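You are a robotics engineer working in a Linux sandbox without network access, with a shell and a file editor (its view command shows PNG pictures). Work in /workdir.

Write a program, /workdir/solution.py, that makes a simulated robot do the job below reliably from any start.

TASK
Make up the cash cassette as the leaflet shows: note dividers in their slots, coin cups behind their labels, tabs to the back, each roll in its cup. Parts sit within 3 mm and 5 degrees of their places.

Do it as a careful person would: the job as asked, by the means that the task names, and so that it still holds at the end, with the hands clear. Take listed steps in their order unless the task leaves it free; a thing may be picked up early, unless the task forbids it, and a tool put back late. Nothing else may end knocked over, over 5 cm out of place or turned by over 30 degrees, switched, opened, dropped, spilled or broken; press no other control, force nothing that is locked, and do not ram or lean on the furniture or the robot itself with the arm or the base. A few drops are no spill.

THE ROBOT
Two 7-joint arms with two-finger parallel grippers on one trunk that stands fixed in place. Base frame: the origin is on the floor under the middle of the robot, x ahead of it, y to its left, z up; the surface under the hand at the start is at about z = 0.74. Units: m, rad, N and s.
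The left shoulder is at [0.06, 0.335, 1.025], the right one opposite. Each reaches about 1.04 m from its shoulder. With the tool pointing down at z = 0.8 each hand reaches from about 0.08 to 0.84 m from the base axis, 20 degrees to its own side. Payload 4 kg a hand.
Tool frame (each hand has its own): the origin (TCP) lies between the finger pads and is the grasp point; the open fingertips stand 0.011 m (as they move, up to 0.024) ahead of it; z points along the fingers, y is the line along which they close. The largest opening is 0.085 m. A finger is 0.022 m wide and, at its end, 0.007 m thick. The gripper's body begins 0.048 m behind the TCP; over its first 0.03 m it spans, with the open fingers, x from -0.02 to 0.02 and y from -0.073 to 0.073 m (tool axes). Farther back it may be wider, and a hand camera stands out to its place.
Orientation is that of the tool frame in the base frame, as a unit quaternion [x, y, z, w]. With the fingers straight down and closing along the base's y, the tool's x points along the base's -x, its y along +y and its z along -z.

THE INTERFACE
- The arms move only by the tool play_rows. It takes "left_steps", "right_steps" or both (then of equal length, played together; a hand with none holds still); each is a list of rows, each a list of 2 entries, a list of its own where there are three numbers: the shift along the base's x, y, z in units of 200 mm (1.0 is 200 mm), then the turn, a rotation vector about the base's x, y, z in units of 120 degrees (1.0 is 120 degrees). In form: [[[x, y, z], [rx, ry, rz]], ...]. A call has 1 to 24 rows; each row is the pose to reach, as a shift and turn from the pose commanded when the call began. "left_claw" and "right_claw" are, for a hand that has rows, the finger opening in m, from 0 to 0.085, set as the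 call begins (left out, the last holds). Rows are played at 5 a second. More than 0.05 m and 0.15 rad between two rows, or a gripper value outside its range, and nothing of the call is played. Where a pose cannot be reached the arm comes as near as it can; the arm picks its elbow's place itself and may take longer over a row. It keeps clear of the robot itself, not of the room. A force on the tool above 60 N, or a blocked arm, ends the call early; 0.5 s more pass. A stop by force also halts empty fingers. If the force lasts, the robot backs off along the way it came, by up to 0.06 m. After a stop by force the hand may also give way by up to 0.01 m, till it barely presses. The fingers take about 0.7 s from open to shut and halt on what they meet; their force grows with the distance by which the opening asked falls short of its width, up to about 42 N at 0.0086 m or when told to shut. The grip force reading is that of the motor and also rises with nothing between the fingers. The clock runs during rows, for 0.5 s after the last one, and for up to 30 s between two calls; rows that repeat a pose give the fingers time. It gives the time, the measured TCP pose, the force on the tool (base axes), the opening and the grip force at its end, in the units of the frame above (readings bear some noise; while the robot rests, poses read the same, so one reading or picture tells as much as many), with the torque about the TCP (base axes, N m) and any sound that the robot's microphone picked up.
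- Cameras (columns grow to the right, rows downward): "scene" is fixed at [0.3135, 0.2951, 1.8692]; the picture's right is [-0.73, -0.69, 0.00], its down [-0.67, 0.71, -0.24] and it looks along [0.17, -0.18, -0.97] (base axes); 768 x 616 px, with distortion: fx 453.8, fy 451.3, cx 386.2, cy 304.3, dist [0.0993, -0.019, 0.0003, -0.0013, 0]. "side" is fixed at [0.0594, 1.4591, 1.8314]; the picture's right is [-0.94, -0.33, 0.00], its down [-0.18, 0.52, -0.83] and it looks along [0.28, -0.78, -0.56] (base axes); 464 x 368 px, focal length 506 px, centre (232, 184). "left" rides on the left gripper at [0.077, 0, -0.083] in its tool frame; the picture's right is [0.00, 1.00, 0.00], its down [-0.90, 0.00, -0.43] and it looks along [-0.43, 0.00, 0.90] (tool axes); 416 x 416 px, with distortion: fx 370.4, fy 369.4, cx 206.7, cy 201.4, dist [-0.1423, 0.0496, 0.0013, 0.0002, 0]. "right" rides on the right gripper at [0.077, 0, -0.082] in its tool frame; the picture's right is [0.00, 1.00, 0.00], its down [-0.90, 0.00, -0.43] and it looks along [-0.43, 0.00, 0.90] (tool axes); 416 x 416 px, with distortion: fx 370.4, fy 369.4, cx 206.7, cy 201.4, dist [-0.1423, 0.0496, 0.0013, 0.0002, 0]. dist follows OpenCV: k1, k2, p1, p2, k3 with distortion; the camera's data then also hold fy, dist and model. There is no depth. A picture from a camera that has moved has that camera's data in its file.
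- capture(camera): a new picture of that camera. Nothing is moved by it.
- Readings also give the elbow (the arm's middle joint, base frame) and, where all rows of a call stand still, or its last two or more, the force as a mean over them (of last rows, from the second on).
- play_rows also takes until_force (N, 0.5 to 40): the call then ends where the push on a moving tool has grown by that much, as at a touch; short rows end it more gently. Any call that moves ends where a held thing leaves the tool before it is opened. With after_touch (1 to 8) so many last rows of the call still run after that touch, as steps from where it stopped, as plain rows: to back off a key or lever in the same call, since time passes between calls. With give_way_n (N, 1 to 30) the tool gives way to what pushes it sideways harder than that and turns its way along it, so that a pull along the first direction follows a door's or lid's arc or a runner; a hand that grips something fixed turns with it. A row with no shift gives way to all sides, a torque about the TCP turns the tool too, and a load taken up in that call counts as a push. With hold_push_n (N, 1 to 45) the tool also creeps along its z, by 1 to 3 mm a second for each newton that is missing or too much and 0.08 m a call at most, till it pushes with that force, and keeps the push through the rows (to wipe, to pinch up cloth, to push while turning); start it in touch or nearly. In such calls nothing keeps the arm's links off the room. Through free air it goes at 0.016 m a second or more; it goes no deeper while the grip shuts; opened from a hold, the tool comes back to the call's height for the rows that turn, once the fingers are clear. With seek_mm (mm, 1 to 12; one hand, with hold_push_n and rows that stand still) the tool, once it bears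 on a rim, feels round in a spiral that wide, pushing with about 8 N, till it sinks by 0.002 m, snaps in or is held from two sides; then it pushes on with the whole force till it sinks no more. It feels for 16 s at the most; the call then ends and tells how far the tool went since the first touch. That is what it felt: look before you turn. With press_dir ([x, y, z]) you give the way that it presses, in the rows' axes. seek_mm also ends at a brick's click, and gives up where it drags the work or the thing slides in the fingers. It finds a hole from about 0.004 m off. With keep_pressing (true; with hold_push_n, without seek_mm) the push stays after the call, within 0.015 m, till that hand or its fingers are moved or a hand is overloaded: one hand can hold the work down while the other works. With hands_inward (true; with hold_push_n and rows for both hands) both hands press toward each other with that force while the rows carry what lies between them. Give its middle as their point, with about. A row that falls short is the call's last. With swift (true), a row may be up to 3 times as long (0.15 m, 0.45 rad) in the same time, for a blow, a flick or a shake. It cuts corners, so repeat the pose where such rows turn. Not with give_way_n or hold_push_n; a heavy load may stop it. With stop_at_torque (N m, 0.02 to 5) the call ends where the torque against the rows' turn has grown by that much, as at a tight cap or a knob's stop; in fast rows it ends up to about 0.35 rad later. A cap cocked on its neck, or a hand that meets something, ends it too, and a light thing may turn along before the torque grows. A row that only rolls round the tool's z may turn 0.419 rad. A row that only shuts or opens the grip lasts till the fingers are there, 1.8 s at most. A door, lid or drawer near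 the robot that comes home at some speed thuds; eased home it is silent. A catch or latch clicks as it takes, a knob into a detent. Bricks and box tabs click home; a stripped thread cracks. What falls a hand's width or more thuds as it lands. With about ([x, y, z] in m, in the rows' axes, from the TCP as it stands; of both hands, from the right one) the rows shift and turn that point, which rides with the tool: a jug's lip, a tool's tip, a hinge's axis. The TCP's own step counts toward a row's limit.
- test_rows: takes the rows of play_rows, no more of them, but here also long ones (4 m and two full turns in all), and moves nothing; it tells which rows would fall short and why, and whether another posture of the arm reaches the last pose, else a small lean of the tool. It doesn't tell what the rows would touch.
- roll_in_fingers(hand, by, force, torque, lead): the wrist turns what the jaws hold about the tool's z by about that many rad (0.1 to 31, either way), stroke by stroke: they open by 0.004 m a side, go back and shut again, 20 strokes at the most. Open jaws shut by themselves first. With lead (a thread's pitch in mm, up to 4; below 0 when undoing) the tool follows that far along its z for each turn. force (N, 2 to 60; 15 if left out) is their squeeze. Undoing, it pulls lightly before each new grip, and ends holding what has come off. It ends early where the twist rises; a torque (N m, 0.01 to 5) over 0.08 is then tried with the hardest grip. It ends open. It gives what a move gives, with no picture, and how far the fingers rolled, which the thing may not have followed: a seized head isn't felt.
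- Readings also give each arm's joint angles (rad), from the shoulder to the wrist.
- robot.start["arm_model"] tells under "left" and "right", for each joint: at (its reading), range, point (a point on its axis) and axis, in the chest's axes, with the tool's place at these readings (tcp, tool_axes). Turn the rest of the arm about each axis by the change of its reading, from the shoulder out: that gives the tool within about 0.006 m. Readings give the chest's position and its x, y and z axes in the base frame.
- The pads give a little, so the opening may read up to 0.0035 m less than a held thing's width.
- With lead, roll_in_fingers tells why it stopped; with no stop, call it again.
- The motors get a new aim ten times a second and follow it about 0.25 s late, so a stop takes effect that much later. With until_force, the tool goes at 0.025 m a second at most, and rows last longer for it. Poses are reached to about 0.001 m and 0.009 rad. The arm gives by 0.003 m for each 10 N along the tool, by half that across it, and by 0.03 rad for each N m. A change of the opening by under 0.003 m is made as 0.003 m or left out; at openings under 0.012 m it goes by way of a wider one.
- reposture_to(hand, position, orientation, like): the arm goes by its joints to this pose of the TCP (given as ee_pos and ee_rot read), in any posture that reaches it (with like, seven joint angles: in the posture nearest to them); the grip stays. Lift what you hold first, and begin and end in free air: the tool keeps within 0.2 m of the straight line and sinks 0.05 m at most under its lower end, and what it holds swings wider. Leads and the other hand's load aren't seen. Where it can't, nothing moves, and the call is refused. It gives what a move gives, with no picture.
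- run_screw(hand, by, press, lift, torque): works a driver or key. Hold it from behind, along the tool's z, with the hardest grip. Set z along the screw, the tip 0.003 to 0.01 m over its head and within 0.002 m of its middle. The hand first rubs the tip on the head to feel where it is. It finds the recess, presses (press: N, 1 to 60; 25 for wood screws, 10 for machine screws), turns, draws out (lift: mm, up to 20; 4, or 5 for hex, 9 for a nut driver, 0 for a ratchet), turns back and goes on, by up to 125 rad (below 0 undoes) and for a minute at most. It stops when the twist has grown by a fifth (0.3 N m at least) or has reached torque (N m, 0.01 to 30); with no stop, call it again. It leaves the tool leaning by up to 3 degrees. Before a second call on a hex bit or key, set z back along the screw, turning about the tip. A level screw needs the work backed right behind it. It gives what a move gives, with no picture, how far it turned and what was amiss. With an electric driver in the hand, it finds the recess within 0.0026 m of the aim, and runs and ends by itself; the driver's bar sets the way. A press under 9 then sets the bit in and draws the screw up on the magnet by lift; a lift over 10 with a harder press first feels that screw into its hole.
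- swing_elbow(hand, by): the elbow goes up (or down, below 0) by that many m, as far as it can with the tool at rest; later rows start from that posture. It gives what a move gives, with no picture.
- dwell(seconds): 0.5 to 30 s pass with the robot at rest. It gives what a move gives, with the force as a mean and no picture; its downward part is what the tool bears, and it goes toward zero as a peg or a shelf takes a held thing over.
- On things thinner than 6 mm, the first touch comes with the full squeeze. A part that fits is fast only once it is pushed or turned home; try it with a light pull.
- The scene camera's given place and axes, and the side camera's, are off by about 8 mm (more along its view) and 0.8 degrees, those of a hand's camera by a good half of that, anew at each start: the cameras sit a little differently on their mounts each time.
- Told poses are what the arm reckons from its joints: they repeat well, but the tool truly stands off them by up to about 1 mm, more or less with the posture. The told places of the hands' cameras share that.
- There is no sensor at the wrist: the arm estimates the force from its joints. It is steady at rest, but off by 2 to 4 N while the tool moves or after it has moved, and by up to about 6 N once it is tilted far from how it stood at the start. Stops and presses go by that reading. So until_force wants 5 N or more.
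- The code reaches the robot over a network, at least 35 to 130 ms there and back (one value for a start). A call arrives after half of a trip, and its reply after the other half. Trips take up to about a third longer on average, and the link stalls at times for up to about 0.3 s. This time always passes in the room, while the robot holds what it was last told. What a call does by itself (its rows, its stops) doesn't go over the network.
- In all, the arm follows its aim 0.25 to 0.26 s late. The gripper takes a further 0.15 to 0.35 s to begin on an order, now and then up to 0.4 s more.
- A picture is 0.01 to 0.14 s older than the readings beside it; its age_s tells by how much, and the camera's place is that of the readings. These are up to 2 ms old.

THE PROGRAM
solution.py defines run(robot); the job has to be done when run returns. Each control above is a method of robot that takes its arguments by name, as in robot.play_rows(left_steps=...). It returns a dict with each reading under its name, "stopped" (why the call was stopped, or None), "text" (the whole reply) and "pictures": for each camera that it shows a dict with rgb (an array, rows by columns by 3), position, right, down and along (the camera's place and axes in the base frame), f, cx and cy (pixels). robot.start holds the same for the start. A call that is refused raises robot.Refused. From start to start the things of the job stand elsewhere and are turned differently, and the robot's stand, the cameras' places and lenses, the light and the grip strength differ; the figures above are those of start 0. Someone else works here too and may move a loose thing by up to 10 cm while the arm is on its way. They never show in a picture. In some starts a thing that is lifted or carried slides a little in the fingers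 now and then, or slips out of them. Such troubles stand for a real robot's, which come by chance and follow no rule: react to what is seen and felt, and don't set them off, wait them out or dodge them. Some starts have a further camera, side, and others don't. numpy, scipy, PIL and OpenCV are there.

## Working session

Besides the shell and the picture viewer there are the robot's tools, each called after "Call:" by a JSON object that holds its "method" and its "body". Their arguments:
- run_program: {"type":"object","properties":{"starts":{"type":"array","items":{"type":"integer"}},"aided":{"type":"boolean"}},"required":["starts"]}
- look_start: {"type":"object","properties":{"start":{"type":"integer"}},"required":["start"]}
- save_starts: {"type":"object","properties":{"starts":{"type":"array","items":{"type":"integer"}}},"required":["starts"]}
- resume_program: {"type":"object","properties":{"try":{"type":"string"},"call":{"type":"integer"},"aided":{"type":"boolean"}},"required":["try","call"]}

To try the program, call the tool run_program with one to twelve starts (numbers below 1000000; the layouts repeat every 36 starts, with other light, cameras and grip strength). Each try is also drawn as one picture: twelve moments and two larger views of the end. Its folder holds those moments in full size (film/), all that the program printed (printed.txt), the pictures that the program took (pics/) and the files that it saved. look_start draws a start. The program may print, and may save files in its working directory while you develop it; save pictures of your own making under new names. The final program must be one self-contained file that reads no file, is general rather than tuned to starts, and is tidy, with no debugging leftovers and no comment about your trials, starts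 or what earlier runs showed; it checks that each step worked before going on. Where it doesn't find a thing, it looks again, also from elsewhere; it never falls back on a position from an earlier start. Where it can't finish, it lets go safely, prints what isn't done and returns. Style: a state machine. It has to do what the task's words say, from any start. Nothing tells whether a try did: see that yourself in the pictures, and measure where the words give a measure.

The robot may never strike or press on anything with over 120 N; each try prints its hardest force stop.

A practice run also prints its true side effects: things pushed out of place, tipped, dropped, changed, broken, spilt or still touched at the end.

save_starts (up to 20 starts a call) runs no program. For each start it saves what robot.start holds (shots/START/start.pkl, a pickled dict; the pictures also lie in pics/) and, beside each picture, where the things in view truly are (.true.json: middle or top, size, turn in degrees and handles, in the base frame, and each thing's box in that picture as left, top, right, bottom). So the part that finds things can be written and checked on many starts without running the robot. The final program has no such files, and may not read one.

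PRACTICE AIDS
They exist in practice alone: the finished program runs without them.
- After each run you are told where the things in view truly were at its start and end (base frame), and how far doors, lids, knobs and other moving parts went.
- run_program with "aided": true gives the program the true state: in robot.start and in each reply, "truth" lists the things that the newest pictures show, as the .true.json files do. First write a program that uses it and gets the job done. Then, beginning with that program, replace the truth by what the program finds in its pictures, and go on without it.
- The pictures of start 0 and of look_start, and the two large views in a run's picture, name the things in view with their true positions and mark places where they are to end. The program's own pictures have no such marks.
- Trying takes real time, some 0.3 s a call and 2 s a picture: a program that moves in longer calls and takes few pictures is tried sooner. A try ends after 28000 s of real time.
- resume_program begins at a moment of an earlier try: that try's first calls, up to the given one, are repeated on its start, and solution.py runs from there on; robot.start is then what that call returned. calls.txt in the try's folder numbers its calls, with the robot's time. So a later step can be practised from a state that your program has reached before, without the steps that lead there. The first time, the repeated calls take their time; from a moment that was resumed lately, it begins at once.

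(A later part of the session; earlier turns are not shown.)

```bash
cd /workdir; cat src/40* src/50*
```

```text
# ---------------------------------------------------------------- the arms

DOWN = np.diag([1.0, -1.0, -1.0, 1.0])  # fingers down, the camera on the far side
SHOULDER = np.array([0.06, 0.33, 1.025])
UPPER_ARM, FOREARM, WRIST_TO_TCP = 0.4208, 0.3143, 0.3095
JOINT_LIMITS = np.array([2.9, 2.1, 2.9, 2.42, 2.9, 1.95, 2.7])
FULL_STRETCH = 0.722
ELBOW_OUT = 35 * DEG
WIDE = 0.085
FAST, STEADY, SLOW, CREEP = 0.045, 0.025, 0.006, 0.002  # m per row
TOUCH = 8.0
PLUMB = 25 * DEG  # the pitch at which the camera looks straight down


def hand_boxes(opening):
    """Fingers, knuckles, body, camera and wrist, in the tool's frame."""
    knuckle = 62 + opening / 8 / MM
    return np.vstack([finger_boxes(opening), [
        box(-20, 20, -knuckle, knuckle, -95, -48), box(-40, 40, -45, 45, -140, -76),
        box(-65, 0, -25, 25, -145, -90), box(40, 102, -22, 22, -118, -74),
        box(-48, 80, -48, 48, -360, -140)]])


def attitude(spin=0.0, pitch=0.0):
    """The hand turned about the upright, its fingers pitched toward the side of its camera."""
    return turn(z=spin) @ DOWN @ turn(y=pitch)


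class Arm:
    def __init__(self, robot, name, readings):
        self.robot, self.name, self.readings = robot, name, readings
        self.side = 1 if name == "left" else -1
        self.mount = Mount()
        self.camera = inverse(self.pose) @ self.look().told
        self.rest = shift(0.36, 0.58 * self.side, 1.08) @ DOWN

    def read(self, what):
        return np.asarray(self.readings[f"{self.name}_{what}"], float)

    @property
    def pose(self):
        return frame(self.read("ee_pos"), Rotation.from_quat(self.read("ee_rot")).as_matrix())

    @property
    def opening(self):
        return float(self.read("gripper_width"))

    def look(self):
        self.readings.update(self.robot.capture(camera=self.name))
        return View(self.readings["pictures"][self.name], self.mount, self.pose, self.opening)

    def wrist(self, pose):
        """The wrist as seen from the shoulder; the right arm is the left one's mirror image."""
        return carry(pose, (0, 0, -WRIST_TO_TCP)) * (1, self.side, 1) - SHOULDER

    def posture(self, pose):
        """The joint angles that reach the pose with the elbow up and out, or None."""
        wrist = self.wrist(pose)
        stretch = np.linalg.norm(wrist)
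        if not 0.2 < stretch < FULL_STRETCH:
            return None
        way = wrist / stretch
        out = unit(np.cross(UP, way))
        ahead = (UPPER_ARM ** 2 - FOREARM ** 2 + stretch ** 2) / (2 * stretch)
        elbow = way * ahead + np.sqrt(UPPER_ARM ** 2 - ahead ** 2) * (
            np.cross(way, out) * np.cos(ELBOW_OUT) + out * np.sin(ELBOW_OUT))
        joints, link = [], Rotation.identity()
        for bone in (elbow, wrist - elbow):
            x, y, z = link.inv().apply(unit(bone))
            joints += [np.arctan2(y, x), np.arccos(z)]
            link = link * Rotation.from_euler("ZY", joints[-2:])
        mirror = np.diag([1, self.side, 1])
        axes = link.as_matrix().T @ mirror @ pose[:3, :3] @ mirror
        joints += [np.arctan2(axes[1, 2], axes[0, 2]), np.arccos(np.clip(axes[2, 2], -1, 1)),
                   np.arctan2(-axes[2, 1], axes[2, 0])]
        joints[0] *= -1
        return np.array(joints) if np.all(np.abs(joints) < JOINT_LIMITS) else None

    def strain(self, pose):
        """0 for a pose that is reached with ease, about 1 for an awkward one, endless beyond reach."""
        joints = self.posture(pose)
        if joints is None:
            return np.inf
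        stretch = np.linalg.norm(self.wrist(pose))
        return np.maximum([(stretch - 0.69) / 0.03, (0.36 - stretch) / 0.06, abs(joints[4]) - 1.2,
                           (0.6 - joints[5]) / 0.3, (abs(joints[6]) - 1.5) / 1.2], 0).sum()

    def viewpoint(self, target, distance, axes):
        """The tool's pose, with these axes, at which the camera looks at the target from that far."""
        return shift(*(target - carry(axes @ self.camera, (0, 0, distance)))) @ axes

    def _call(self, control, **arguments):
        try:
            self.readings.update(control(**arguments))
        except self.robot.Refused:
            return False
        return not self.readings["stopped"]

    def _play(self, poses, start, claw=None, **options):
        rows = [[((pose[:3, 3] - start[:3, 3]) / 0.2).tolist(),
                 (untwist(pose @ inverse(start))[3:] / (120 * DEG)).tolist()] for pose in poses]
        options[f"{self.name}_steps"] = rows
        if claw is not None:
            options[f"{self.name}_claw"] = float(claw)
        return self._call(self.robot.play_rows, **options)

    def leg(self, start, goal, pace, turning=0.125):
        """Eased rows from start to goal; the hand spins the way round that its last joint allows."""
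        leans = [lean(pose @ DOWN) for pose in (start, goal)]
        spins = [heading(levelled(pose @ DOWN)) for pose in (start, goal)]
        now, then = self.posture(start), self.posture(goal)
        rough = 0 if now is None or then is None else self.side * (now[6] - then[6])
        first = np.r_[start[:3, 3], leans[0][:2], spins[0]]
        change = np.r_[goal[:3, 3], leans[1][:2], spins[1]] - first
        change[5] = rough + wrap(change[5] - rough)
        rows = max(np.linalg.norm(change[:3]) / pace, np.linalg.norm(change[3:]) / min(turning, 12 * pace))
        count = int(np.ceil(rows)) + 2
        speeds = np.minimum(np.minimum(np.arange(count), np.arange(count)[::-1]) + 1, 3)
        return [shift(*v[:3]) @ turn(*v[3:5]) @ attitude(v[5])
                for v in first + np.outer(np.cumsum(speeds) / speeds.sum(), change)]

    def move(self, *goals, pace=FAST, **options):
        """Go through the goals and come to rest; False where the arm was stopped or fell short."""
        start, poses = self.pose, []
        for before, goal in zip((start,) + goals, goals):
            if not near(before, goal, 0.1 * MM, 0.05 * DEG):
                poses += self.leg(before, goal, pace, 0.25) + [goal] if options.get("swift") else self.leg(before, goal, pace)
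        poses.append(goals[-1])
        for chunk in np.array_split(poses, np.ceil(len(poses) / 24)):
            if not self._play(chunk, start, **options):
                return False
            start = chunk[-1]
            if not near(self.pose, start, 8 * MM, 3 * DEG):
                return False
        return True

    def feel(self, *goals, pace=SLOW, force=TOUCH):
        """Move, but stop at a touch; True where the way was free."""
        return self.move(*goals, pace=pace, until_force=force)

    def set_fingers(self, opening):
        self._play([self.pose] * 2, self.pose, claw=opening)

    def straighten(self, pose):
        """Go to a pose in free air by the joints, so as to arrive in the usual posture."""
        return self._call(self.robot.reposture_to, hand=self.name, position=pose[:3, 3].tolist(),
                          orientation=Rotation.from_matrix(pose[:3, :3]).as_quat().tolist(),
                          like=self.posture(pose).tolist())

    def is_twisted(self):
        usual = self.posture(self.pose)
        return usual is None or np.abs(self.read("joint angles") - usual)[[1, 3, 4, 5, 6]].max() > 0.5


# ---------------------------------------------------------------- the things and how to hold them

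COINS = ("1 ct", "2 ct", "5 ct", "10 ct", "20 ct", "50 ct", "1 euro", "2 euro")
HUES = ((-10, 9), (200, 232), (15, 36), (105, 150), (42, 68), (262, 305))  # from 5 ct upward
NEUTRAL = (0.0, 0.2)
DARK = Colour(vivid=NEUTRAL, shade=(0.0, 0.6))
CUP_COLOURS = [Colour(vivid=NEUTRAL, shade=(0.72, 2.0)), Colour(vivid=NEUTRAL, shade=(0.28, 0.62)),
               *map(Colour, HUES)]
ROLL_COLOURS = [Colour(vivid=NEUTRAL, shade=(0.95, 2.0)), Colour(vivid=NEUTRAL, shade=(0.5, 0.95)),
                *map(Colour, HUES[:2]), Colour((20, 48), (0.42, 1.0), (0.9, 2.0)), *map(Colour, HUES[3:])]
AHEAD, LEFT = np.eye(3)[:2]
HALF_TURN = turn(z=np.pi)
OVERTURN = turn(x=np.pi)


def both_ways(*values):
    return [0] * (0 in values) + [value * sign for value in values if value for sign in (1, -1)]


PITCHES = both_ways(0, 8, 16, 24, 32, 40)
ALL_PITCHES = both_ways(0, 15, 30, 45, 60, 75, 90)


@dataclass(eq=False)
class Grasp:
    pose: np.ndarray    # of the tool, in the frame of the thing
    width: float
    opening: float
    cost: float
    grope: float = 0.0  # so much deeper the fingers go, unless they touch what it lies on

    @property
    def spare(self):
        """So much less deep it still holds."""
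        return 8 * MM if self.width < 5 * MM else 2 * MM


def pinches(tip, closing, width, opening, cost=0.0, approach=-UP, pitches=PITCHES, grope=0.0):
    """Grasps that close along a line, with the fingers' foremost corner as deep as the tip (all in mm)."""
    for across, pitch in itertools.product((closing, -closing), pitches):
        middle = (np.array(tip) - approach * 11 * abs(np.sin(pitch * DEG))) * MM
        pose = frame(middle, np.c_[np.cross(across, approach), across, approach]) @ turn(y=pitch * DEG)
        yield Grasp(pose @ shift(z=-tip_reach(width * MM)), width * MM, opening * MM,
                    cost + (abs(pitch) + max(-pitch, 0) / 2) / 30, grope * MM)


class Thing:
    """A part that has a seat in the cassette."""
    hand = "right"
    turns = 18      # steps of 10 degrees until it looks the same again
    drop = 0.0      # from how high above its seat it may be let go
    sure = 0.7      # the share of its edges that has to agree with a picture
    coloured = 0.45  # the share of it that has to show its colour
    leeway = np.array([2 * MM, 2 * MM, 0])  # an offset that doesn't count, since its seat encloses it
    freedom = np.ones(6)
    stance = np.eye(4)
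    ridges = ()

    def __init__(self, name, shape, paint, seat):
        self.name, self.shape, self.paint, self.seat = name, shape, paint, seat
        self.pose, self.missing, self.seated = None, True, False
        self.tries = self.postponed = self.centrings = 0
        self.misgrasps = []  # poses of the tool at which a grasp failed
        self.stray = False  # it may lie any way up, and on anything

    @property
    def colour(self):
        """A stray thing may turn a face to the light that is brighter than its top view."""
        return replace(self.paint, shade=(self.paint.shade[0], self.paint.shade[1] * (1.5 if self.stray else 1)))

    def twins(self, pose):
        """The poses that are as good as this one."""
        return [pose, pose @ HALF_TURN]

    def rivals(self, pose):
        """The poses that a picture may pass off as this one."""
        return [pose]

    def variants(self, pose):
        """The same for a stray thing."""
        return self.rivals(pose)

    def guesses(self, views):
        return laid_on_lines(views, self.shape, self.colour, self.ridges)

    def fit(self, views, poses, span, others, guesses=1, play=0.0):
        """The best fit near any of the poses; the first of them is favoured."""
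        fits = [locate(views, self.shape, pose, span * self.freedom, others, None, guesses, play * self.freedom)
                for pose in poses]
        return max(fits, key=lambda fit: fit.quality + 0.015 * (fit is fits[0]))

    def proven(self, views, fit, others):
        """The fit, judged by whatever tells of the thing besides its edges."""
        return fit

    def routes(self, goal):
        """The ways by which it may be carried, the best first, each as its poses on the way."""
        return [[goal]]

    def entry(self, attempt):
        """The way from just above the cassette's walls into the seat, relative to the seat."""
        return [shift(z=(WALL + 4 - FLOOR) * MM)]

    def stroke(self, way):
        """How a fingertip that bears on it moves, to draw it that way."""
        return way

    def tint(self, views, pose):
        return np.median([self.colour.share(view, carry(pose, self.shape.core)) for view in views])

    def foot(self, pose):
        return carry(pose, corners(self.shape.bounds))[:, 2].min()

    def middle(self, pose):
        return carry(pose, self.shape.bounds.mean(0))

    def crest(self):
        """The highest point of its waist, or the middle of its top where that is level."""
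        body = self.shape.body
        return carry(self.pose, body.mean(0) + np.ptp(body, axis=0) * (0, 0.5, 0.5) * np.clip(self.pose[2, :3] / 0.3, -1, 1))

    def off_seat(self):
        """How far its middle is from its place, and by what angle it is turned from it."""
        off = (self.middle(self.pose) - self.middle(self.seat)) @ self.seat[:3, :3]
        return (np.linalg.norm(np.maximum(np.abs(off) - self.leeway, 0)),
                min(apart(self.seat, pose)[1] for pose in self.twins(self.pose)))

    def is_in_view(self, views):
        return np.mean([view.shows(carry(self.pose, self.shape.core)) for view in views]) > 0.9

    def is_home(self):
        return not self.missing and bool(np.all(np.less(self.off_seat(), (2.8 * MM, 4.5 * DEG))))


class Divider(Thing):
    sure = 0.6
    coloured = 0.25
    leeway = np.array([12 * MM, 0, 0])
    stance = turn(x=np.pi / 2)
    ridges = [shift(z=24 * MM)]

    def __init__(self, name, seat):
        super().__init__(f"{name} note divider", DIVIDER, Colour(vivid=NEUTRAL, shade=(0.55, 2.0)), seat)

    def rivals(self, pose):
        return [rival for rival in (pose, pose @ OVERTURN) if rival[2, 2] > -0.8]

    def variants(self, pose):
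        """Only the upper rim may show, and then its lean is uncertain."""
        rim = shift(z=np.copysign(24 * MM, pose[2, 2]))
        return self.rivals(pose) + [pose @ rim @ turn(x=angle * DEG) @ inverse(rim) for angle in both_ways(7, 14, 21, 28)]

    def grasps(self):
        for x in both_ways(0, 15, 30):
            yield from pinches((x, 0, -4), LEFT, 3, 18, abs(x) / 40)

    def rare_grasps(self):
        """By its faces from any edge, and from edge to edge."""
        for x, side, depth in itertools.product(both_ways(0, 22, 44, 60), (1, -1), (28, 15)):
            yield from pinches((x, 0, side * (24 - depth)), LEFT, 3, 16, abs(x) / 30 + (28 - depth) / 20,
                               -side * UP, ALL_PITCHES)
        for x, side, skew in itertools.product(both_ways(0, 20, 40, 56), (1, -1), np.array(both_ways(0, 10, 20)) * DEG):
            _, approach, closing = turn(x=skew)[:3, :3].T * side
            width = 48 * np.cos(skew) + 3 * abs(np.sin(skew))
            yield from pinches(x * AHEAD + approach * (24 * abs(np.sin(skew)) - 1.5), closing, width, width + 10,
                               1.5 + abs(x) / 60 + abs(skew) * 4, approach, both_ways(0, 12, 25), 9)

    def entry(self, attempt):
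        """The far corner goes in first and slides up to the wall; then the near corner swings in."""
        corner, extra = shift(77.4 * MM, 0, -24 * MM), 0.5 * (attempt % 3)
        steps = [(-2.5, 4, 4), (-2.5, -6, 4), (0.8 + extra, -6, 4), (1 + extra, -6, 0), (0.3 + extra, -8, 0)]
        return [shift(x * MM, 0, (WALL - FLOOR + z) * MM) @ corner @ turn(y=tilt * DEG) @ inverse(corner)
                for x, z, tilt in steps]


class Cup(Thing):
    hand = "left"
    turns = 36
    drop = 12 * MM
    ridges = [shift(0, y * MM, z * MM) @ turn(z=angle) for y in (-19.5, 19.5) for z in (1, RIM) for angle in (0, np.pi)]

    def __init__(self, coin, seat):
        super().__init__(f"{COINS[coin]} cup", CUP, CUP_COLOURS[coin], seat)

    def twins(self, pose):
        return [pose]

    def rivals(self, pose):
        return [pose, pose @ HALF_TURN]

    def grasps(self):
        for x, y in itertools.product(both_ways(0, 20), both_ways(18.7)):
            yield from pinches((x, y, RIM - 17), LEFT, 2.5, 13, abs(x) / 50)
        yield from pinches((53.7, 0, TAB - 25), AHEAD, 2.5, 13, 1.0)
        yield from pinches((-53.7, 0, RIM - 16), AHEAD, 2.5, 13, 2.0)

    def rare_grasps(self):
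        """By the end of a side wall, by the tab from the side, and round the body."""
        for x, y in itertools.product(both_ways(36), both_ways(18.7)):
            yield from pinches((x, y, RIM - 14), LEFT, 2.5, 13, 1.2, pitches=ALL_PITCHES)
        for y in both_ways(0, 6):
            yield from pinches((53.7, y, TAB - 21), AHEAD, 2.5, 13, 1.0, pitches=ALL_PITCHES)
        for x, side in itertools.product(both_ways(0, 20, 38), (1, -1)):
            yield from pinches((x, 0, RIM / 2 - 9 * side), LEFT, 40, 50, 2.5, -side * UP, ALL_PITCHES)
            yield from pinches((x, -10 * side, RIM / 2), UP, RIM, RIM + 10, 2.5, -side * LEFT, ALL_PITCHES)


class Roll(Thing):
    drop = 34 * MM
    freedom = np.array([1, 1, 1, 0, 1, 1])

    def __init__(self, coin, cup):
        shape = ROLLS[coin]
        super().__init__(f"{COINS[coin]} roll", shape, ROLL_COLOURS[coin],
                         cup.seat @ shift(z=3.8 * MM + shape.radius))
        self.leeway = np.array([52 * MM - shape.length / 2, 17 * MM - shape.radius, 2 * MM])

    def twins(self, pose):
        upright = pose @ turn(x=np.arctan2(-pose[2, 1], pose[2, 2]))
        return [twin @ turn(x=angle * DEG) for twin in super().twins(upright)
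                for angle in (both_ways(0, 15, 30, 60, 90) if self.stray else [0])]

    def guesses(self, views):
        return slid_along_sight(views, self.shape, self.colour)

    def proven(self, views, fit, others):
        return replace(fit, quality=(fit.quality + print_agreement(views, self.shape, self.twins(fit.pose)[0], others)) / 2)

    def routes(self, goal):
        """Across the cups, so that it can't fall into a wrong one."""
        goal = goal @ shift(x=-5 * MM)
        aside = carry(inverse(goal), self.pose[:3, 3])[1]
        across = [[goal @ shift(y=aside) @ quarter, goal @ quarter, goal]
                  for quarter in (turn(z=np.pi / 2), turn(z=-np.pi / 2))]
        return across * bool(abs(aside) > 0.03) + [[goal]]

    def stroke(self, way):
        """Sideways it rolls, half as far as the finger goes, and it mustn't roll out from under it."""
        across = way - self.pose[:3, 0] * (way @ self.pose[:3, 0])
        return (way + across) * (1, 1, 0) / max(np.linalg.norm(across) / (6 * MM), 1)

    def way_to_middle(self):
        return self.seat[:3, 0] * ((self.seat - self.pose)[:3, 3] @ self.seat[:3, 0])

    def grasps(self):
        radius = self.shape.radius / MM
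        for depth in (min(radius - 2, 10), radius - 4.6):
            yield from pinches((0, 0, -depth), LEFT, 2 * radius, 2 * radius + 9, (10 - depth) / 2)

    def rare_grasps(self):
        """Off its middle, steeply, and from end to end."""
        radius, length = self.shape.radius / MM, self.shape.length / MM
        for x, depth in itertools.product(np.linspace(5 - length / 2, length / 2 - 5, 11), (12, radius - 2, 3)):
            yield from pinches((x, 0, -depth), LEFT, 2 * radius, 2 * radius + 7, 1 + abs(x) / 15 + (12 - depth) / 3,
                               pitches=[pitch for pitch in ALL_PITCHES if abs(pitch) < 8 * depth])
        if length < 80:
            yield from pinches((0, 0, -4), AHEAD, length, min(length + 10, 85), 4.0)
```

```bash
cd /workdir; cat src/60*
```

```text
# ---------------------------------------------------------------- what is known of the table

TABLE_TOP = np.array([box(-2000, 2000, -2000, 2000, -100, 0)])
WORKPLACE = np.array([box(-200, 400, -800, 800, -100, 300)])
MAT_CELL = np.array([box(-55, 55, -26, 26, 0, 10), box(-24, 24, -10.3, 10.3, 10, 13)])
ON_MAT = 9.7 * MM
SNUG = np.array([2 * MM, 2 * MM, 1.5 * MM, 0.4 * DEG, 0.4 * DEG, 0.4 * DEG])
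NUDGE = np.array([5 * MM, 5 * MM, 0, 0, 0, 1.5 * DEG])


def on_table(pose):
    return shift(*pose[:2, 3], TABLE) @ turn(z=heading(pose))


def loaded_rack(slots):
    return Solid([*RACK.boxes, *(carry(slot, DIVIDER.boxes[0]) for slot in slots)])


class Scene:
    def __init__(self, cassette, bays):
        self.cassette = self.middle = cassette
        dividers = [Divider(name, cassette @ shift(SLOT_MIDDLE * MM, y * MM, (FLOOR + 24) * MM))
                    for name, y in zip(("right", "middle", "left"), SLOT_SIDES[::-1])]
        cups = [Cup(coin, cassette @ shift(BAY_MIDDLE * MM, BAY_SIDES[bay] * MM, FLOOR * MM))
                for coin, bay in enumerate(bays)]
        self.things = dividers + cups + [Roll(coin, cup) for coin, cup in enumerate(cups)]
        self.racked = dict(zip(dividers, RACK_SLOTS))
        self.rack = self.rack_home = None
        self.mat = []
        self.leaflet = LEAFLET * (2, 1.5, 1), self._leaflet_at(0.17, 0, 0)  # till it is found, all the room it may take

    def _leaflet_at(self, ahead, aside, angle):
        return self.middle @ shift(ahead, aside) @ turn(z=angle) @ turn(y=LEAFLET_LEAN)

    def find_leaflet(self, views):
        """Find it by its pattern of dark drawings; True where that is clear."""
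        pattern = np.vstack([DRAWINGS, PAPER])
        is_paper = np.arange(len(pattern)) >= len(DRAWINGS)

        def mismatch(place, coarse=False):
            points, total = carry(self._leaflet_at(*place), pattern), 0
            for view in views:
                pixels = view.project(points)
                seen = ((pixels > 0) & (pixels < view.size)).all(1) if coarse else view.shows(points)
                if seen.mean() > 0.4:
                    total -= np.corrcoef(view.colours(pixels[seen]).min(1), is_paper[seen])[0, 1]
            return np.nan_to_num(total) / len(views)

        places = itertools.product(np.arange(0.17, 0.36, 0.015), np.arange(-0.24, 0.25, 0.015), np.arange(-30, 31, 6) * DEG)
        rough = min(places, key=lambda place: mismatch(place, True))
        best = minimize(mismatch, rough, method="Nelder-Mead",
                        options={"initial_simplex": rough + np.eye(4, 3) * (0.01, 0.01, 3 * DEG)})
        if best.fun < -0.85:
            self.leaflet = LEAFLET, self._leaflet_at(*best.x)
        return best.fun < -0.85

    def parts(self, *without):
        """The shapes that may hide something, with their poses."""
        parts = [(thing.shape, thing.pose) for thing in self.things
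                 if thing.pose is not None and not (thing.stray and thing.missing) and thing not in without]
        if self.rack is not None and RACK not in without:
            parts.append((RACK, self.rack))
        return parts if CASSETTE in without else parts + [(CASSETTE, self.cassette)]

    def bulk(self, *without, leaflet=True):
        """All that a hand has to keep clear of."""
        return Bulk([(shape.boxes, pose) for shape, pose in self.parts(*without)]
                    + [(MAT_CELL, pose) for pose in self.mat]
                    + [(TABLE_TOP, self.middle)] + [self.leaflet] * leaflet)

    def _sight_cassette(self, view):
        return locate([view], CASSETTE, on_table(self.cassette), NUDGE, self.parts(CASSETTE), SNUG)

    def move_cassette(self, pose):
        change, self.cassette = pose @ inverse(self.cassette), pose
        for thing in self.things:
            thing.seat = change @ thing.seat
            if thing.seated:
                thing.pose = change @ thing.pose

    def _seek_cassette(self, view):
        """Fits of the cassette, with all that sits in it, wherever it may be in the view."""
        known, fits = self.cassette, []
        for fit in cassette_sightings(view):
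            self.move_cassette(fit.pose)
            fits.append(self._sight_cassette(view))
        self.move_cassette(known)
        return [fit for fit in fits if fit.quality > 0.7 and fit.share > 0.15]

    def follow_cassette(self, close, wide):
        """Find the cassette in a wide view, then more exactly in a close one; the wide one is shifted to agree."""
        rough = self._sight_cassette(wide)
        if rough.quality < 0.7:
            rough = max([rough, *self._seek_cassette(wide)], key=lambda fit: fit.quality)
        if rough.quality < 0.5:
            return False
        self.move_cassette(rough.pose)
        fine = self._sight_cassette(close)
        if fine.quality > 0.35 and near(fine.pose, rough.pose, 4 * MM, 1.2 * DEG):
            self.move_cassette(fine.pose)
            wide.told = fine.pose @ inverse(rough.pose) @ wide.told
        return True

    def update(self, view, things):
        """Follow those of the things that should show in the view, and look for the missing ones."""
        if any(thing in self.racked for thing in things):
            self.follow_rack(view)
        things = [thing for thing in things if thing not in self.racked and not thing.stray]
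        for thing in things:
            if thing.pose is not None and view.shows(carry(thing.pose, thing.shape.core)).all():
                fit = thing.fit([view], thing.rivals(thing.pose), FLAT * 0.6, self.parts(thing))
                thing.missing = fit.quality < thing.sure - 0.08 or thing.tint([view], fit.pose) < 0.25
                if not thing.missing:
                    thing.pose = fit.pose
        sightings = [(merit, thing, pose) for thing in things if thing.missing
                     for merit, pose in self._sightings(view, thing)]
        for _, thing, pose in sorted(sightings, key=lambda sighting: -sighting[0]):
            if thing.missing and self._is_vacant(thing, pose):
                if isinstance(thing, Roll) and thing.pose is None:
                    self.mat.append(on_table(pose))
                thing.pose, thing.missing = pose, False

    def _sightings(self, view, thing):
        stance = raised(thing.stance, TABLE + ON_MAT * isinstance(thing, Roll) - thing.foot(thing.stance))
        known = [(other.shape, other.pose) for other in self.things if not other.missing]
        for pose in candidates(view, thing.shape, thing.colour, stance, 5, thing.turns, known):
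            fit = thing.fit([view], thing.rivals(pose), FLAT * 0.7, known)
            tint = thing.tint([view], fit.pose)
            if fit.quality > thing.sure and fit.share > 0.7 and tint > 0.3:
                yield fit.quality * (0.5 + tint), fit.pose

    def survey(self, views, wanted):
        """From views of one spot, see how the wanted thing and all others there lie; gives those things."""
        fit = locate(views, CASSETTE, on_table(self.cassette), NUDGE, self.parts(CASSETTE), SNUG)
        if fit.quality > 0.6 and fit.share > 0.2:
            self.move_cassette(fit.pose)
        if self.rack is not None:
            fit = locate(views, loaded_rack(self.racked.values()), self.rack, FLAT, self.parts(RACK, *self.racked))
            if fit.quality > 0.6 and fit.share > 0.4:
                self.move_rack(fit.pose)
        things = [wanted] + [thing for thing in self.things if thing is not wanted and thing not in self.racked
                             and thing.pose is not None and thing.is_in_view(views)]
        for thing in things:
            self._examine(views, thing)
        return things

    def _examine(self, views, thing):
        fit = self._follow(views, thing)
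        if fit.quality < (0.9 if thing.stray else thing.sure):
            fit = max([fit, *self._discover(views, thing)], key=lambda fit: fit.quality)
        thing.missing = fit.quality < (0.7 if thing.missing else 0.5)
        upset = (thing.missing or thing.stray or thing.seated
                 or not any(near(twin, thing.pose, 3 * MM, 4 * DEG) for twin in thing.twins(fit.pose)))
        if upset and not thing.missing:
            thing.pose = thing.twins(fit.pose)[0]
        thing.seated = thing.is_home()
        thing.stray = upset and not thing.seated

    def _follow(self, views, thing):
        if thing.pose is None:
            return Fit(None)
        fit = self._polish(views, thing, (thing.variants if thing.stray else thing.rivals)(thing.pose))
        return fit if self._is_likely(views, thing, fit, 0.4) else Fit(None)

    def _polish(self, views, thing, poses):
        return thing.proven(views, thing.fit(views, poses, FREE * 0.3, self.parts(thing), 3), self.parts(thing))

    def _discover(self, views, thing):
        others = self.parts(thing)
        poses = (pose for pose in ranked_guesses(views, thing.shape, thing.colour, thing.guesses(views))
                 if self._is_vacant(thing, pose))
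        fits = [thing.fit(views, [pose], FREE * 0.4, others) for pose in distinct(poses, 30, 8 * MM, 14 * DEG)]
        fits = sorted((fit for fit in fits if self._is_likely(views, thing, fit)), key=lambda fit: -fit.quality)
        fits = [self._polish(views, thing, [pose]) for fit in fits[:3] for pose in thing.variants(fit.pose)]
        return [fit for fit in fits if fit.quality > 0.7 and self._is_likely(views, thing, fit)]

    def _is_likely(self, views, thing, fit, strictness=1.0):
        """Whether enough of it shows, in its colour, where nothing else is."""
        fixed = Bulk([(CASSETTE.boxes, self.cassette), (TABLE_TOP, self.middle)])
        return (fit.share > 0.45 * strictness and thing.tint(views, fit.pose) > thing.coloured * strictness
                and fixed.room(thing.shape.boxes, fit.pose) > -7 * MM and self._is_vacant(thing, fit.pose))

    def is_barred(self, thing):
        """Whether a stray thing lies over its seat."""
        return any(Bulk([(other.shape.boxes, other.pose)]).room(thing.shape.boxes, thing.seat, UP * 0.1) < MM
                   for other in self.things if other.stray and not other.missing and other is not thing)

    def is_on_table(self, pose, margin=0.0):
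        return inside([carry(inverse(self.middle), pose[:3, 3])], WORKPLACE, -margin)[0]

    def _is_vacant(self, thing, pose):
        """Whether the place is on the table and not taken; a roll may lie in a cup."""
        return self.is_on_table(pose) and not any(
            inside(carry(inverse(other.pose) @ pose, thing.shape.core), other.shape.body[None], MM).mean() > 0.35
            for other in self.things
            if not other.missing and other is not thing and {type(thing), type(other)} != {Cup, Roll})

    def move_rack(self, pose):
        self.rack = pose
        self.rack_home = pose if self.rack_home is None else self.rack_home
        for divider, slot in self.racked.items():
            divider.pose = pose @ slot

    def follow_rack(self, view):
        """Find the rack by its outline with the dividers that stand in it."""
        shape, others = loaded_rack(self.racked.values()), self.parts(RACK, *self.racked)
        fits = [] if self.rack is None else [locate([view], shape, self.rack, FLAT, others)]
        if not fits or fits[0].quality < 0.72:
            fits += [locate([view], shape, pose, FLAT * 0.7, others)
                     for pose in candidates(view, shape, DARK, shift(z=TABLE) @ HALF_TURN, 5, 18, others)]
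        fits = [fit for fit in fits if fit.share > 0.7 and fit.quality > 0.6]
        for divider in self.racked:
            divider.missing = not fits
        if fits:
            self.move_rack(max(fits, key=lambda fit: fit.quality).pose)


def cassette_sightings(view):
    span = np.array([15 * MM, 15 * MM, 15 * MM, 0, 0, 6 * DEG])
    fits = [locate([view], CASSETTE, pose, span, slack=FREE)
            for pose in candidates(view, CASSETTE, DARK, shift(z=TABLE), 3, 36, tile=140)]
    if fits:
        best = max(fits, key=lambda fit: fit.quality)
        fits += [locate([view], CASSETTE, best.pose @ shift(y=y * MM), span / 2, slack=FREE) for y in (44, -44)]
    return fits


def find_cassette(view):
    fits = [fit for fit in cassette_sightings(view) if fit.quality > 0.55 and fit.share > 0.4]
    return max(fits, key=lambda fit: fit.quality).pose if fits else None


def white_of(view, cassette):
    """The colour of white: its cast from the cassette's grey floor, its brightness from the table."""
    floor = carry(cassette, lattice(box(0, 100, -160, 160, FLOOR, FLOOR), (9, 15, 1)))
    grey = np.median(view.colours(view.project(floor)), 0)
    return (grey * np.percentile((view.rgb / grey).max(2), 90)).astype(np.float32)


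def read_labels(views, cassette):
    """For each coin its bay. The labels have the cups' colours; of the two pale ones, 1 ct has dark print."""
    costs = []
    for label in LABELS:
        points = carry(cassette, lattice(label, (9, 21, 1)))
        paper = np.abs(np.arange(len(points)) % 21 - 10) > 8
        view = max(views, key=lambda view: view.shows(points).mean() - apart(view.pose, cassette)[0] / 10)
        rgb = view.colours(view.project(points)) / view.mount.white
        hue, saturation, _ = cv2.cvtColor(rgb.mean(0)[None, None], cv2.COLOR_RGB2HSV)[0, 0]
        ink = rgb.mean(1).reshape(9, 21)[2:7, 4:17].mean() / rgb[paper].mean() - 1
        costs.append([saturation * 5 + ink, saturation * 5 - ink]
                     + [abs(wrap(hue - np.mean(hues), 360)) / 30 * min(saturation * 5, 1) for hues in HUES])
    return linear_sum_assignment(np.transpose(costs))[1]
```

```bash
cd /workdir; cat src/70*
```

```text
# ---------------------------------------------------------------- planning

HOVER = 45 * MM                # above a grasp, for the last look
CARRY_HEIGHT = TABLE + 0.068   # of a load's foot: above the tabs and the dividers
CLEAR_HEIGHT = TABLE + 0.10    # of an empty hand's TCP
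HEADROOM = 6 * MM              # below a load, in case it slides in the fingers
LANE = 70 * MM                 # this far behind the cassette's middle a hand passes the leaflet
GAP = 0.8 * MM
HAND_GAP = 12 * MM
RELAY_COST = 2.0
MEETING_SPOT = (-0.02, 0.0, 0.13)


@dataclass
class Plan:
    arm: Arm
    grasp: Grasp
    pose: np.ndarray         # of the thing as it lies, the way round in which it is to be taken
    cost: float
    back: np.ndarray = None  # from the grasp to where the hand hovers before it
    relay: "Plan" = None     # how the other hand takes the thing over

    @property
    def tool(self):
        return self.pose @ self.grasp.pose


def grasping_boxes(grasp):
    return np.vstack([hand_boxes(grasp.opening), finger_boxes(grasp.width)])


def release_height(bulk, boxes, tool, most):
    """How far above that pose the hand has to stay to be clear of everything; endless beyond the most."""
    height = 0.0
    while height <= most:
        room = bulk.room(boxes, raised(tool, height), UP * HOVER)
        if room > GAP:
            return height
        height += max(GAP - room, 0.5 * MM)
    return np.inf


def lifting_strain(arm, thing, pose, grasp):
    tool = pose @ grasp.pose
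    if tool[2, 2] > -0.4:
        return np.inf
    return max(arm.strain(tool), arm.strain(raised(tool, max(CARRY_HEIGHT - thing.foot(pose), HOVER))))


def leaving_cost(arm, thing, grasp, bulk):
    """What it costs to let go at the seat; the hand may not lean to where the other one watches."""
    tool = thing.seat @ grasp.pose
    if tool[1, 2] * arm.side > 0.45:
        return np.inf
    return release_height(bulk, grasping_boxes(grasp), tool, thing.drop) / (6 * MM)


def approached(plan, thing, bulk):
    """The plan with its way in, and dearer by how tight that is; endlessly dear where there is none."""
    tool, hand, itself = plan.tool, hand_boxes(plan.grasp.opening), Bulk([(thing.shape.boxes, plan.pose)])
    for back in (unit(UP - tool[:3, 1] * tool[2, 1]) * HOVER, -tool[:3, 2] * HOVER):
        room = bulk.room(grasping_boxes(plan.grasp), tool, back, enough=4 * MM)
        if room > GAP and itself.room(hand, tool, back) > GAP and all(
                body.room(hand, frame(back) @ tool, UP * 0.1) > GAP for body in (bulk, itself)):
            return replace(plan, cost=plan.cost + (4 * MM - room) / (3 * MM), back=back)
    return replace(plan, cost=np.inf)


def takings(arm, thing, pose, grasps):
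    """The grasps that the arm can reach, the easiest first."""
    plans = [Plan(arm, grasp, twin, grasp.cost + lifting_strain(arm, thing, twin, grasp) + 3 * abs(tool[2, 1])
                  + sum(2 * abs(tool[:, 1] @ failed[:, 1]) for failed in thing.misgrasps
                        if np.linalg.norm(tool[:, 3] - failed[:, 3]) < 12 * MM))
             for twin in thing.twins(pose) for grasp in grasps for tool in [twin @ grasp.pose]]
    return sorted((plan for plan in plans if plan.cost < np.inf), key=lambda plan: plan.cost)


def plan_move(arm, thing, pose, grasps, bulk):
    """The easiest grasp by which the arm can take the thing at the pose and leave it in its seat."""
    strains = {grasp: lifting_strain(arm, thing, thing.seat, grasp) for grasp in grasps}
    options = [replace(plan, cost=plan.cost + strains[plan.grasp])
               for plan in takings(arm, thing, pose, [grasp for grasp in strains if strains[grasp] < np.inf])]
    best, least = None, np.inf
    for plan in sorted(options, key=lambda plan: plan.cost):
        if plan.cost >= least:
            break
        plan = approached(plan, thing, bulk)
        if plan.cost < least:
            plan.cost += leaving_cost(arm, thing, plan.grasp, bulk)
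        if plan.cost < least:
            best, least = plan, plan.cost
    return best


def meeting(giver, taker, holds, spot, bulk):
    """The least strain with which two hands can hold a thing together near the spot, and its pose then."""
    wrists = [carry(hold, (0, 0, -WRIST_TO_TCP)) for hold in holds]
    left = unit(wrists[0] - wrists[1]) * giver.side
    ahead = unit(np.cross(left, wrists[0] + wrists[1]))
    square = frame(axes=np.array([ahead, left, np.cross(ahead, left)]))
    options = []
    for lift, *angles in itertools.product((0, 0.04), both_ways(0, 20), both_ways(0, 20), both_ways(0, 20, 40)):
        pose = frame(spot + UP * lift) @ turn(*np.array(angles) * DEG) @ square
        tools = [pose @ holds[0], pose @ holds[1]]
        if all(tool[2, 2] < -0.25 for tool in tools):
            options.append((lift / 0.04 + np.linalg.norm(angles) / 60 + sum(
                max(arm.strain(tool), arm.strain(tool @ shift(z=-2 * HOVER)))
                for arm, tool in zip((giver, taker), tools)), pose))
    return next((option for option in sorted(options, key=lambda option: option[0]) if all(
        bulk.room(hand_boxes(WIDE), option[1] @ hold, enough=0.02) > 0.012 for hold in holds)), (np.inf, None))


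def plan_relay(giver, taker, thing, grasps, scene):
    """The easiest way for one hand to pick the thing up, and for the other to take it over and seat it."""
    bulk, itself = scene.bulk(thing), Bulk([(thing.shape.boxes, np.eye(4))])
    firsts = [approached(plan, thing, bulk) for plan in takings(giver, thing, thing.pose, grasps)[:1500]]
    seconds = [(cost + leaving_cost(taker, thing, grasp, bulk), grasp) for grasp in grasps
               for cost in [grasp.cost + lifting_strain(taker, thing, thing.seat, grasp)] if cost < np.inf
               and itself.room(hand_boxes(grasp.opening), grasp.pose, -grasp.pose[:3, 2] * HOVER) > 2 * MM]
    pairs = [(RELAY_COST + first.cost + cost, first, grasp) for first in firsts if first.cost < np.inf
             for cost, grasp in seconds if cost < np.inf and first.grasp.pose[:3, 2] @ grasp.pose[:3, 2] < 0.45]
    best, least = None, np.inf
    for cost, first, grasp in sorted(pairs, key=lambda pair: pair[0])[:6000]:
        if cost >= least:
            break
        hold = first.grasp.pose @ shift(z=first.grasp.grope)
        room = Bulk([(hand_boxes(first.grasp.opening), hold)]).room(
            hand_boxes(grasp.opening), grasp.pose, -grasp.pose[:3, 2] * HOVER, enough=0.04)
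        cost += (0.04 - room) / 0.01
        if room > HAND_GAP and cost < least:
            strain, pose = meeting(giver, taker, (hold, grasp.pose), carry(scene.middle, MEETING_SPOT), bulk)
            if cost + strain < least:
                least = cost + strain
                best = replace(first, cost=least, relay=Plan(taker, grasp, pose, least))
    return best


def plan_recovery(arms, thing, scene):
    """The easiest way for either hand, or both, to seat a thing however it lies."""
    grasps, bulk = [*thing.grasps(), *thing.rare_grasps()], scene.bulk(thing)
    plans = [plan_move(arm, thing, thing.pose, grasps, bulk) for arm in arms]
    if not any(plan and plan.cost < 2 * RELAY_COST + thing.drop / (6 * MM) for plan in plans):
        plans += [plan_relay(*pair, thing, grasps, scene) for pair in (arms, arms[::-1])]
    return min(filter(None, plans), key=lambda plan: plan.cost + (plan.arm is not arms[0]), default=None)


@dataclass
class Drag:
    """Shut fingertips bear on a thing and draw it along."""
    arm: Arm
    tool: np.ndarray
    stroke: np.ndarray


def plan_drag(arms, thing, way, bulk):
    hand, itself, stroke = hand_boxes(0.0), Bulk([(thing.shape.boxes, thing.pose)]), thing.stroke(way)
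    options = []
    for arm, spin, pitch in itertools.product(arms, range(0, 360, 45), both_ways(0, 12, 25)):
        tool = (shift(*thing.crest()[:2], thing.foot(thing.pose)) @ attitude(heading(thing.pose) + spin * DEG, pitch * DEG)
                @ shift(z=-tip_reach(0.0)))
        if arm.strain(tool) < np.inf:
            tool = raised(tool, release_height(itself, hand, tool, np.inf) - GAP)
            room = min(bulk.room(hand, tool, sweep, enough=4 * MM) for sweep in (UP * 0.1, stroke))
            strain = max(arm.strain(frame(move) @ tool) for move in (UP * 0.08, stroke))
            if room > GAP and strain < np.inf:
                options.append((strain + abs(pitch) / 10 - room / (3 * MM) - abs(tool[:3, 0] @ unit(stroke)),
                                Drag(arm, tool, stroke)))
    return min(options, key=lambda option: option[0])[1] if options else None


def plan_freeing(arms, thing, scene):
    """The shortest drag after which there is room to take the thing."""
    grasps, bulk, boxes = [*thing.grasps(), *thing.rare_grasps()], scene.bulk(thing), thing.shape.boxes
    lifted = raised(thing.pose, 2 * MM)
    least = min(bulk.room(boxes, lifted), 0) - 0.5 * MM
    uphill = thing.crest() - thing.middle(thing.pose)
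    ways = [turn(z=heading(thing.pose) + angle * DEG)[:3, 0] * length * MM
            for length in (10, 18, 30, 45, 70) for angle in range(0, 360, 30)]
    for way in sorted(ways, key=lambda way: way @ way / np.linalg.norm(thing.stroke(way)) + unit(way) @ uphill / 4):
        moved = frame(way - unit(way) * 4 * MM) @ thing.pose
        if bulk.room(boxes, lifted, way) < least or not scene.is_on_table(moved, 0.03):
            continue
        plans = [plan for arm in arms for plan in takings(arm, thing, moved, grasps)]
        if any(approached(plan, thing, bulk).cost < np.inf for plan in plans[::len(plans) // 500 + 1]):
            drag = plan_drag(arms, thing, way, bulk)
            if drag:
                return drag
    return None


def at_height(pose, height):
    return raised(pose, height - pose[2, 3])


def at_least(pose, height):
    return at_height(pose, max(pose[2, 3], height))


def round_leaflet(arm, scene, start, end):
    """The corners of a level way that passes in front of the leaflet."""
    lane, leaflet = scene.middle[0, 3] + LANE, Bulk([scene.leaflet])
    if abs(start[1, 3] - end[1, 3]) < 0.12 and all(
            leaflet.room(hand_boxes(WIDE), pose) > 5 * MM for pose in arm.leg(start, end, 0.02)):
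        return []
    return [shift(lane - pose[0, 3]) @ pose for pose in (start, end) if pose[0, 3] > lane + 0.02]


def plan_route(arm, scene, thing, grip, routes):
    """The tool's level way along one of the routes, no higher than it takes to clear what lies between."""
    bulk, start = scene.bulk(thing, leaflet=False), arm.pose
    options = []
    for route in routes:
        stops = [at_height(pose @ grip, start[2, 3]) for pose in route]
        stops = [start, *round_leaflet(arm, scene, start, stops[0]), *stops]
        way = [start] + [pose for a, b in zip(stops, stops[1:]) for pose in arm.leg(a, b, 0.02)]
        lift = 20 * MM
        for pose in way:
            while lift < 0.15 and min(bulk.room(thing.shape.boxes, raised(pose, lift - HEADROOM) @ inverse(grip), UP * HOVER),
                                      bulk.room(hand_boxes(arm.opening), raised(pose, lift), UP * HOVER)) < 6 * MM:
                lift += 2 * MM
        strain = max(arm.strain(raised(pose, lift)) for pose in way)
        options.append((min(strain, 9) + len(way) / 40 - 2 * len(route), [raised(pose, lift) for pose in stops]))
    return min(options, key=lambda option: option[0])[1]


@dataclass
class Shove:
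    """Two spread fingers go down beside the rack, then drive it ahead of them along an arc."""
    path: list
    opening: float
    end: np.ndarray


def arc(rack, length, angle):
    """The rack's poses along an arc that begins across its slots; its y points away from the robot."""
    return [rack @ turn(z=angle * part / 2) @ shift(y=length * part * np.sinc(angle * part / 2 / np.pi))
            @ turn(z=angle * part / 2) for part in np.linspace(0, 1, 5)]


def shoves(arm, scene, poses, pull, aside):
    """The ways to pull the rack by its farthest divider, or to push it by its body, through the poses."""
    others = scene.bulk(RACK, *scene.racked)
    for pitch, height in itertools.product(np.arange(0, 51, 5) * DEG, (0,) if pull else (4 * MM, 10.5 * MM)):
        if pull:
            opening, back = WIDE, 9 * MM
            edge = (aside, max(slot[1, 3] for slot in scene.racked.values()) + 1.5 * MM, 53 * MM)
            touch = (-11 * MM, 0, tip_reach(opening) - 16 * MM)
        else:
            opening, back = 0.074, -4 * MM
            edge = (0, RACK.bounds[0, 1], height + 22 * MM * np.sin(pitch))
            touch = (11 * MM, 0, tip_reach(opening))
            if edge[2] > RACK.bounds[1, 2] - 2.5 * MM:
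                continue
        hold = frame(edge) @ attitude(np.pi / 2, pitch) @ inverse(frame(touch))
        path = [pose @ hold for pose in [poses[0] @ shift(y=back)] + poses]
        if all(arm.strain(raised(tool, lift)) < 1 for tool in path for lift in (0, 0.08)) and all(
                others.room(hand_boxes(opening), tool, UP * HOVER) > 1.5 * MM for tool in path):
            yield Shove(path, opening, poses[-1])


def plan_pull(arm, scene):
    """The least pull that brings the dividers in the rack within reach, or else nearest to it."""
    others, boxes = scene.bulk(RACK, *scene.racked), loaded_rack(scene.racked.values()).boxes
    options = [(length * MM, angle * DEG) for length in range(10, 121, 5) for angle in range(-60, 61, 5)
               if abs(angle * DEG) * 33 <= length]
    for length, angle in sorted(options, key=lambda option: np.hypot(option[0] / 0.05, option[1] / 0.4)):
        poses = arc(scene.rack, -length, angle)
        if any(others.room(boxes, raised(pose, 2.5 * MM)) < 2 * MM for pose in poses[1:]):
            continue
        short = arc(scene.rack, 7 * MM - length, angle * 0.85)[-1]
        if all(plan_move(arm, divider, short @ slot, divider.grasps(), others)
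               for divider, slot in reversed(scene.racked.items())):
            aside = np.clip(-angle / length * 0.0015, -25 * MM, 25 * MM)
            for shove in shoves(arm, scene, poses, True, aside):
                return shove
    return None


def rack_astray(scene, rack):
    """How far the rack is from where it was found: 1 is 5 cm or 30 degrees."""
    return np.linalg.norm(np.array(apart(rack, scene.rack_home)) / (0.05, 30 * DEG))


def plan_push(arm, scene):
    """The push that brings the empty rack nearest to where it was found."""
    options = [arc(scene.rack, length * MM, angle * DEG) for length in range(10, 141, 5)
               for angle in range(-60, 61, 3) if abs(angle * DEG) * 55 <= length]
    for poses in sorted(options, key=lambda poses: rack_astray(scene, poses[-1]))[:60]:
        if rack_astray(scene, poses[-1]) < rack_astray(scene, scene.rack) - 0.1:
            for shove in shoves(arm, scene, poses, False, 0):
                return shove
    return None
```

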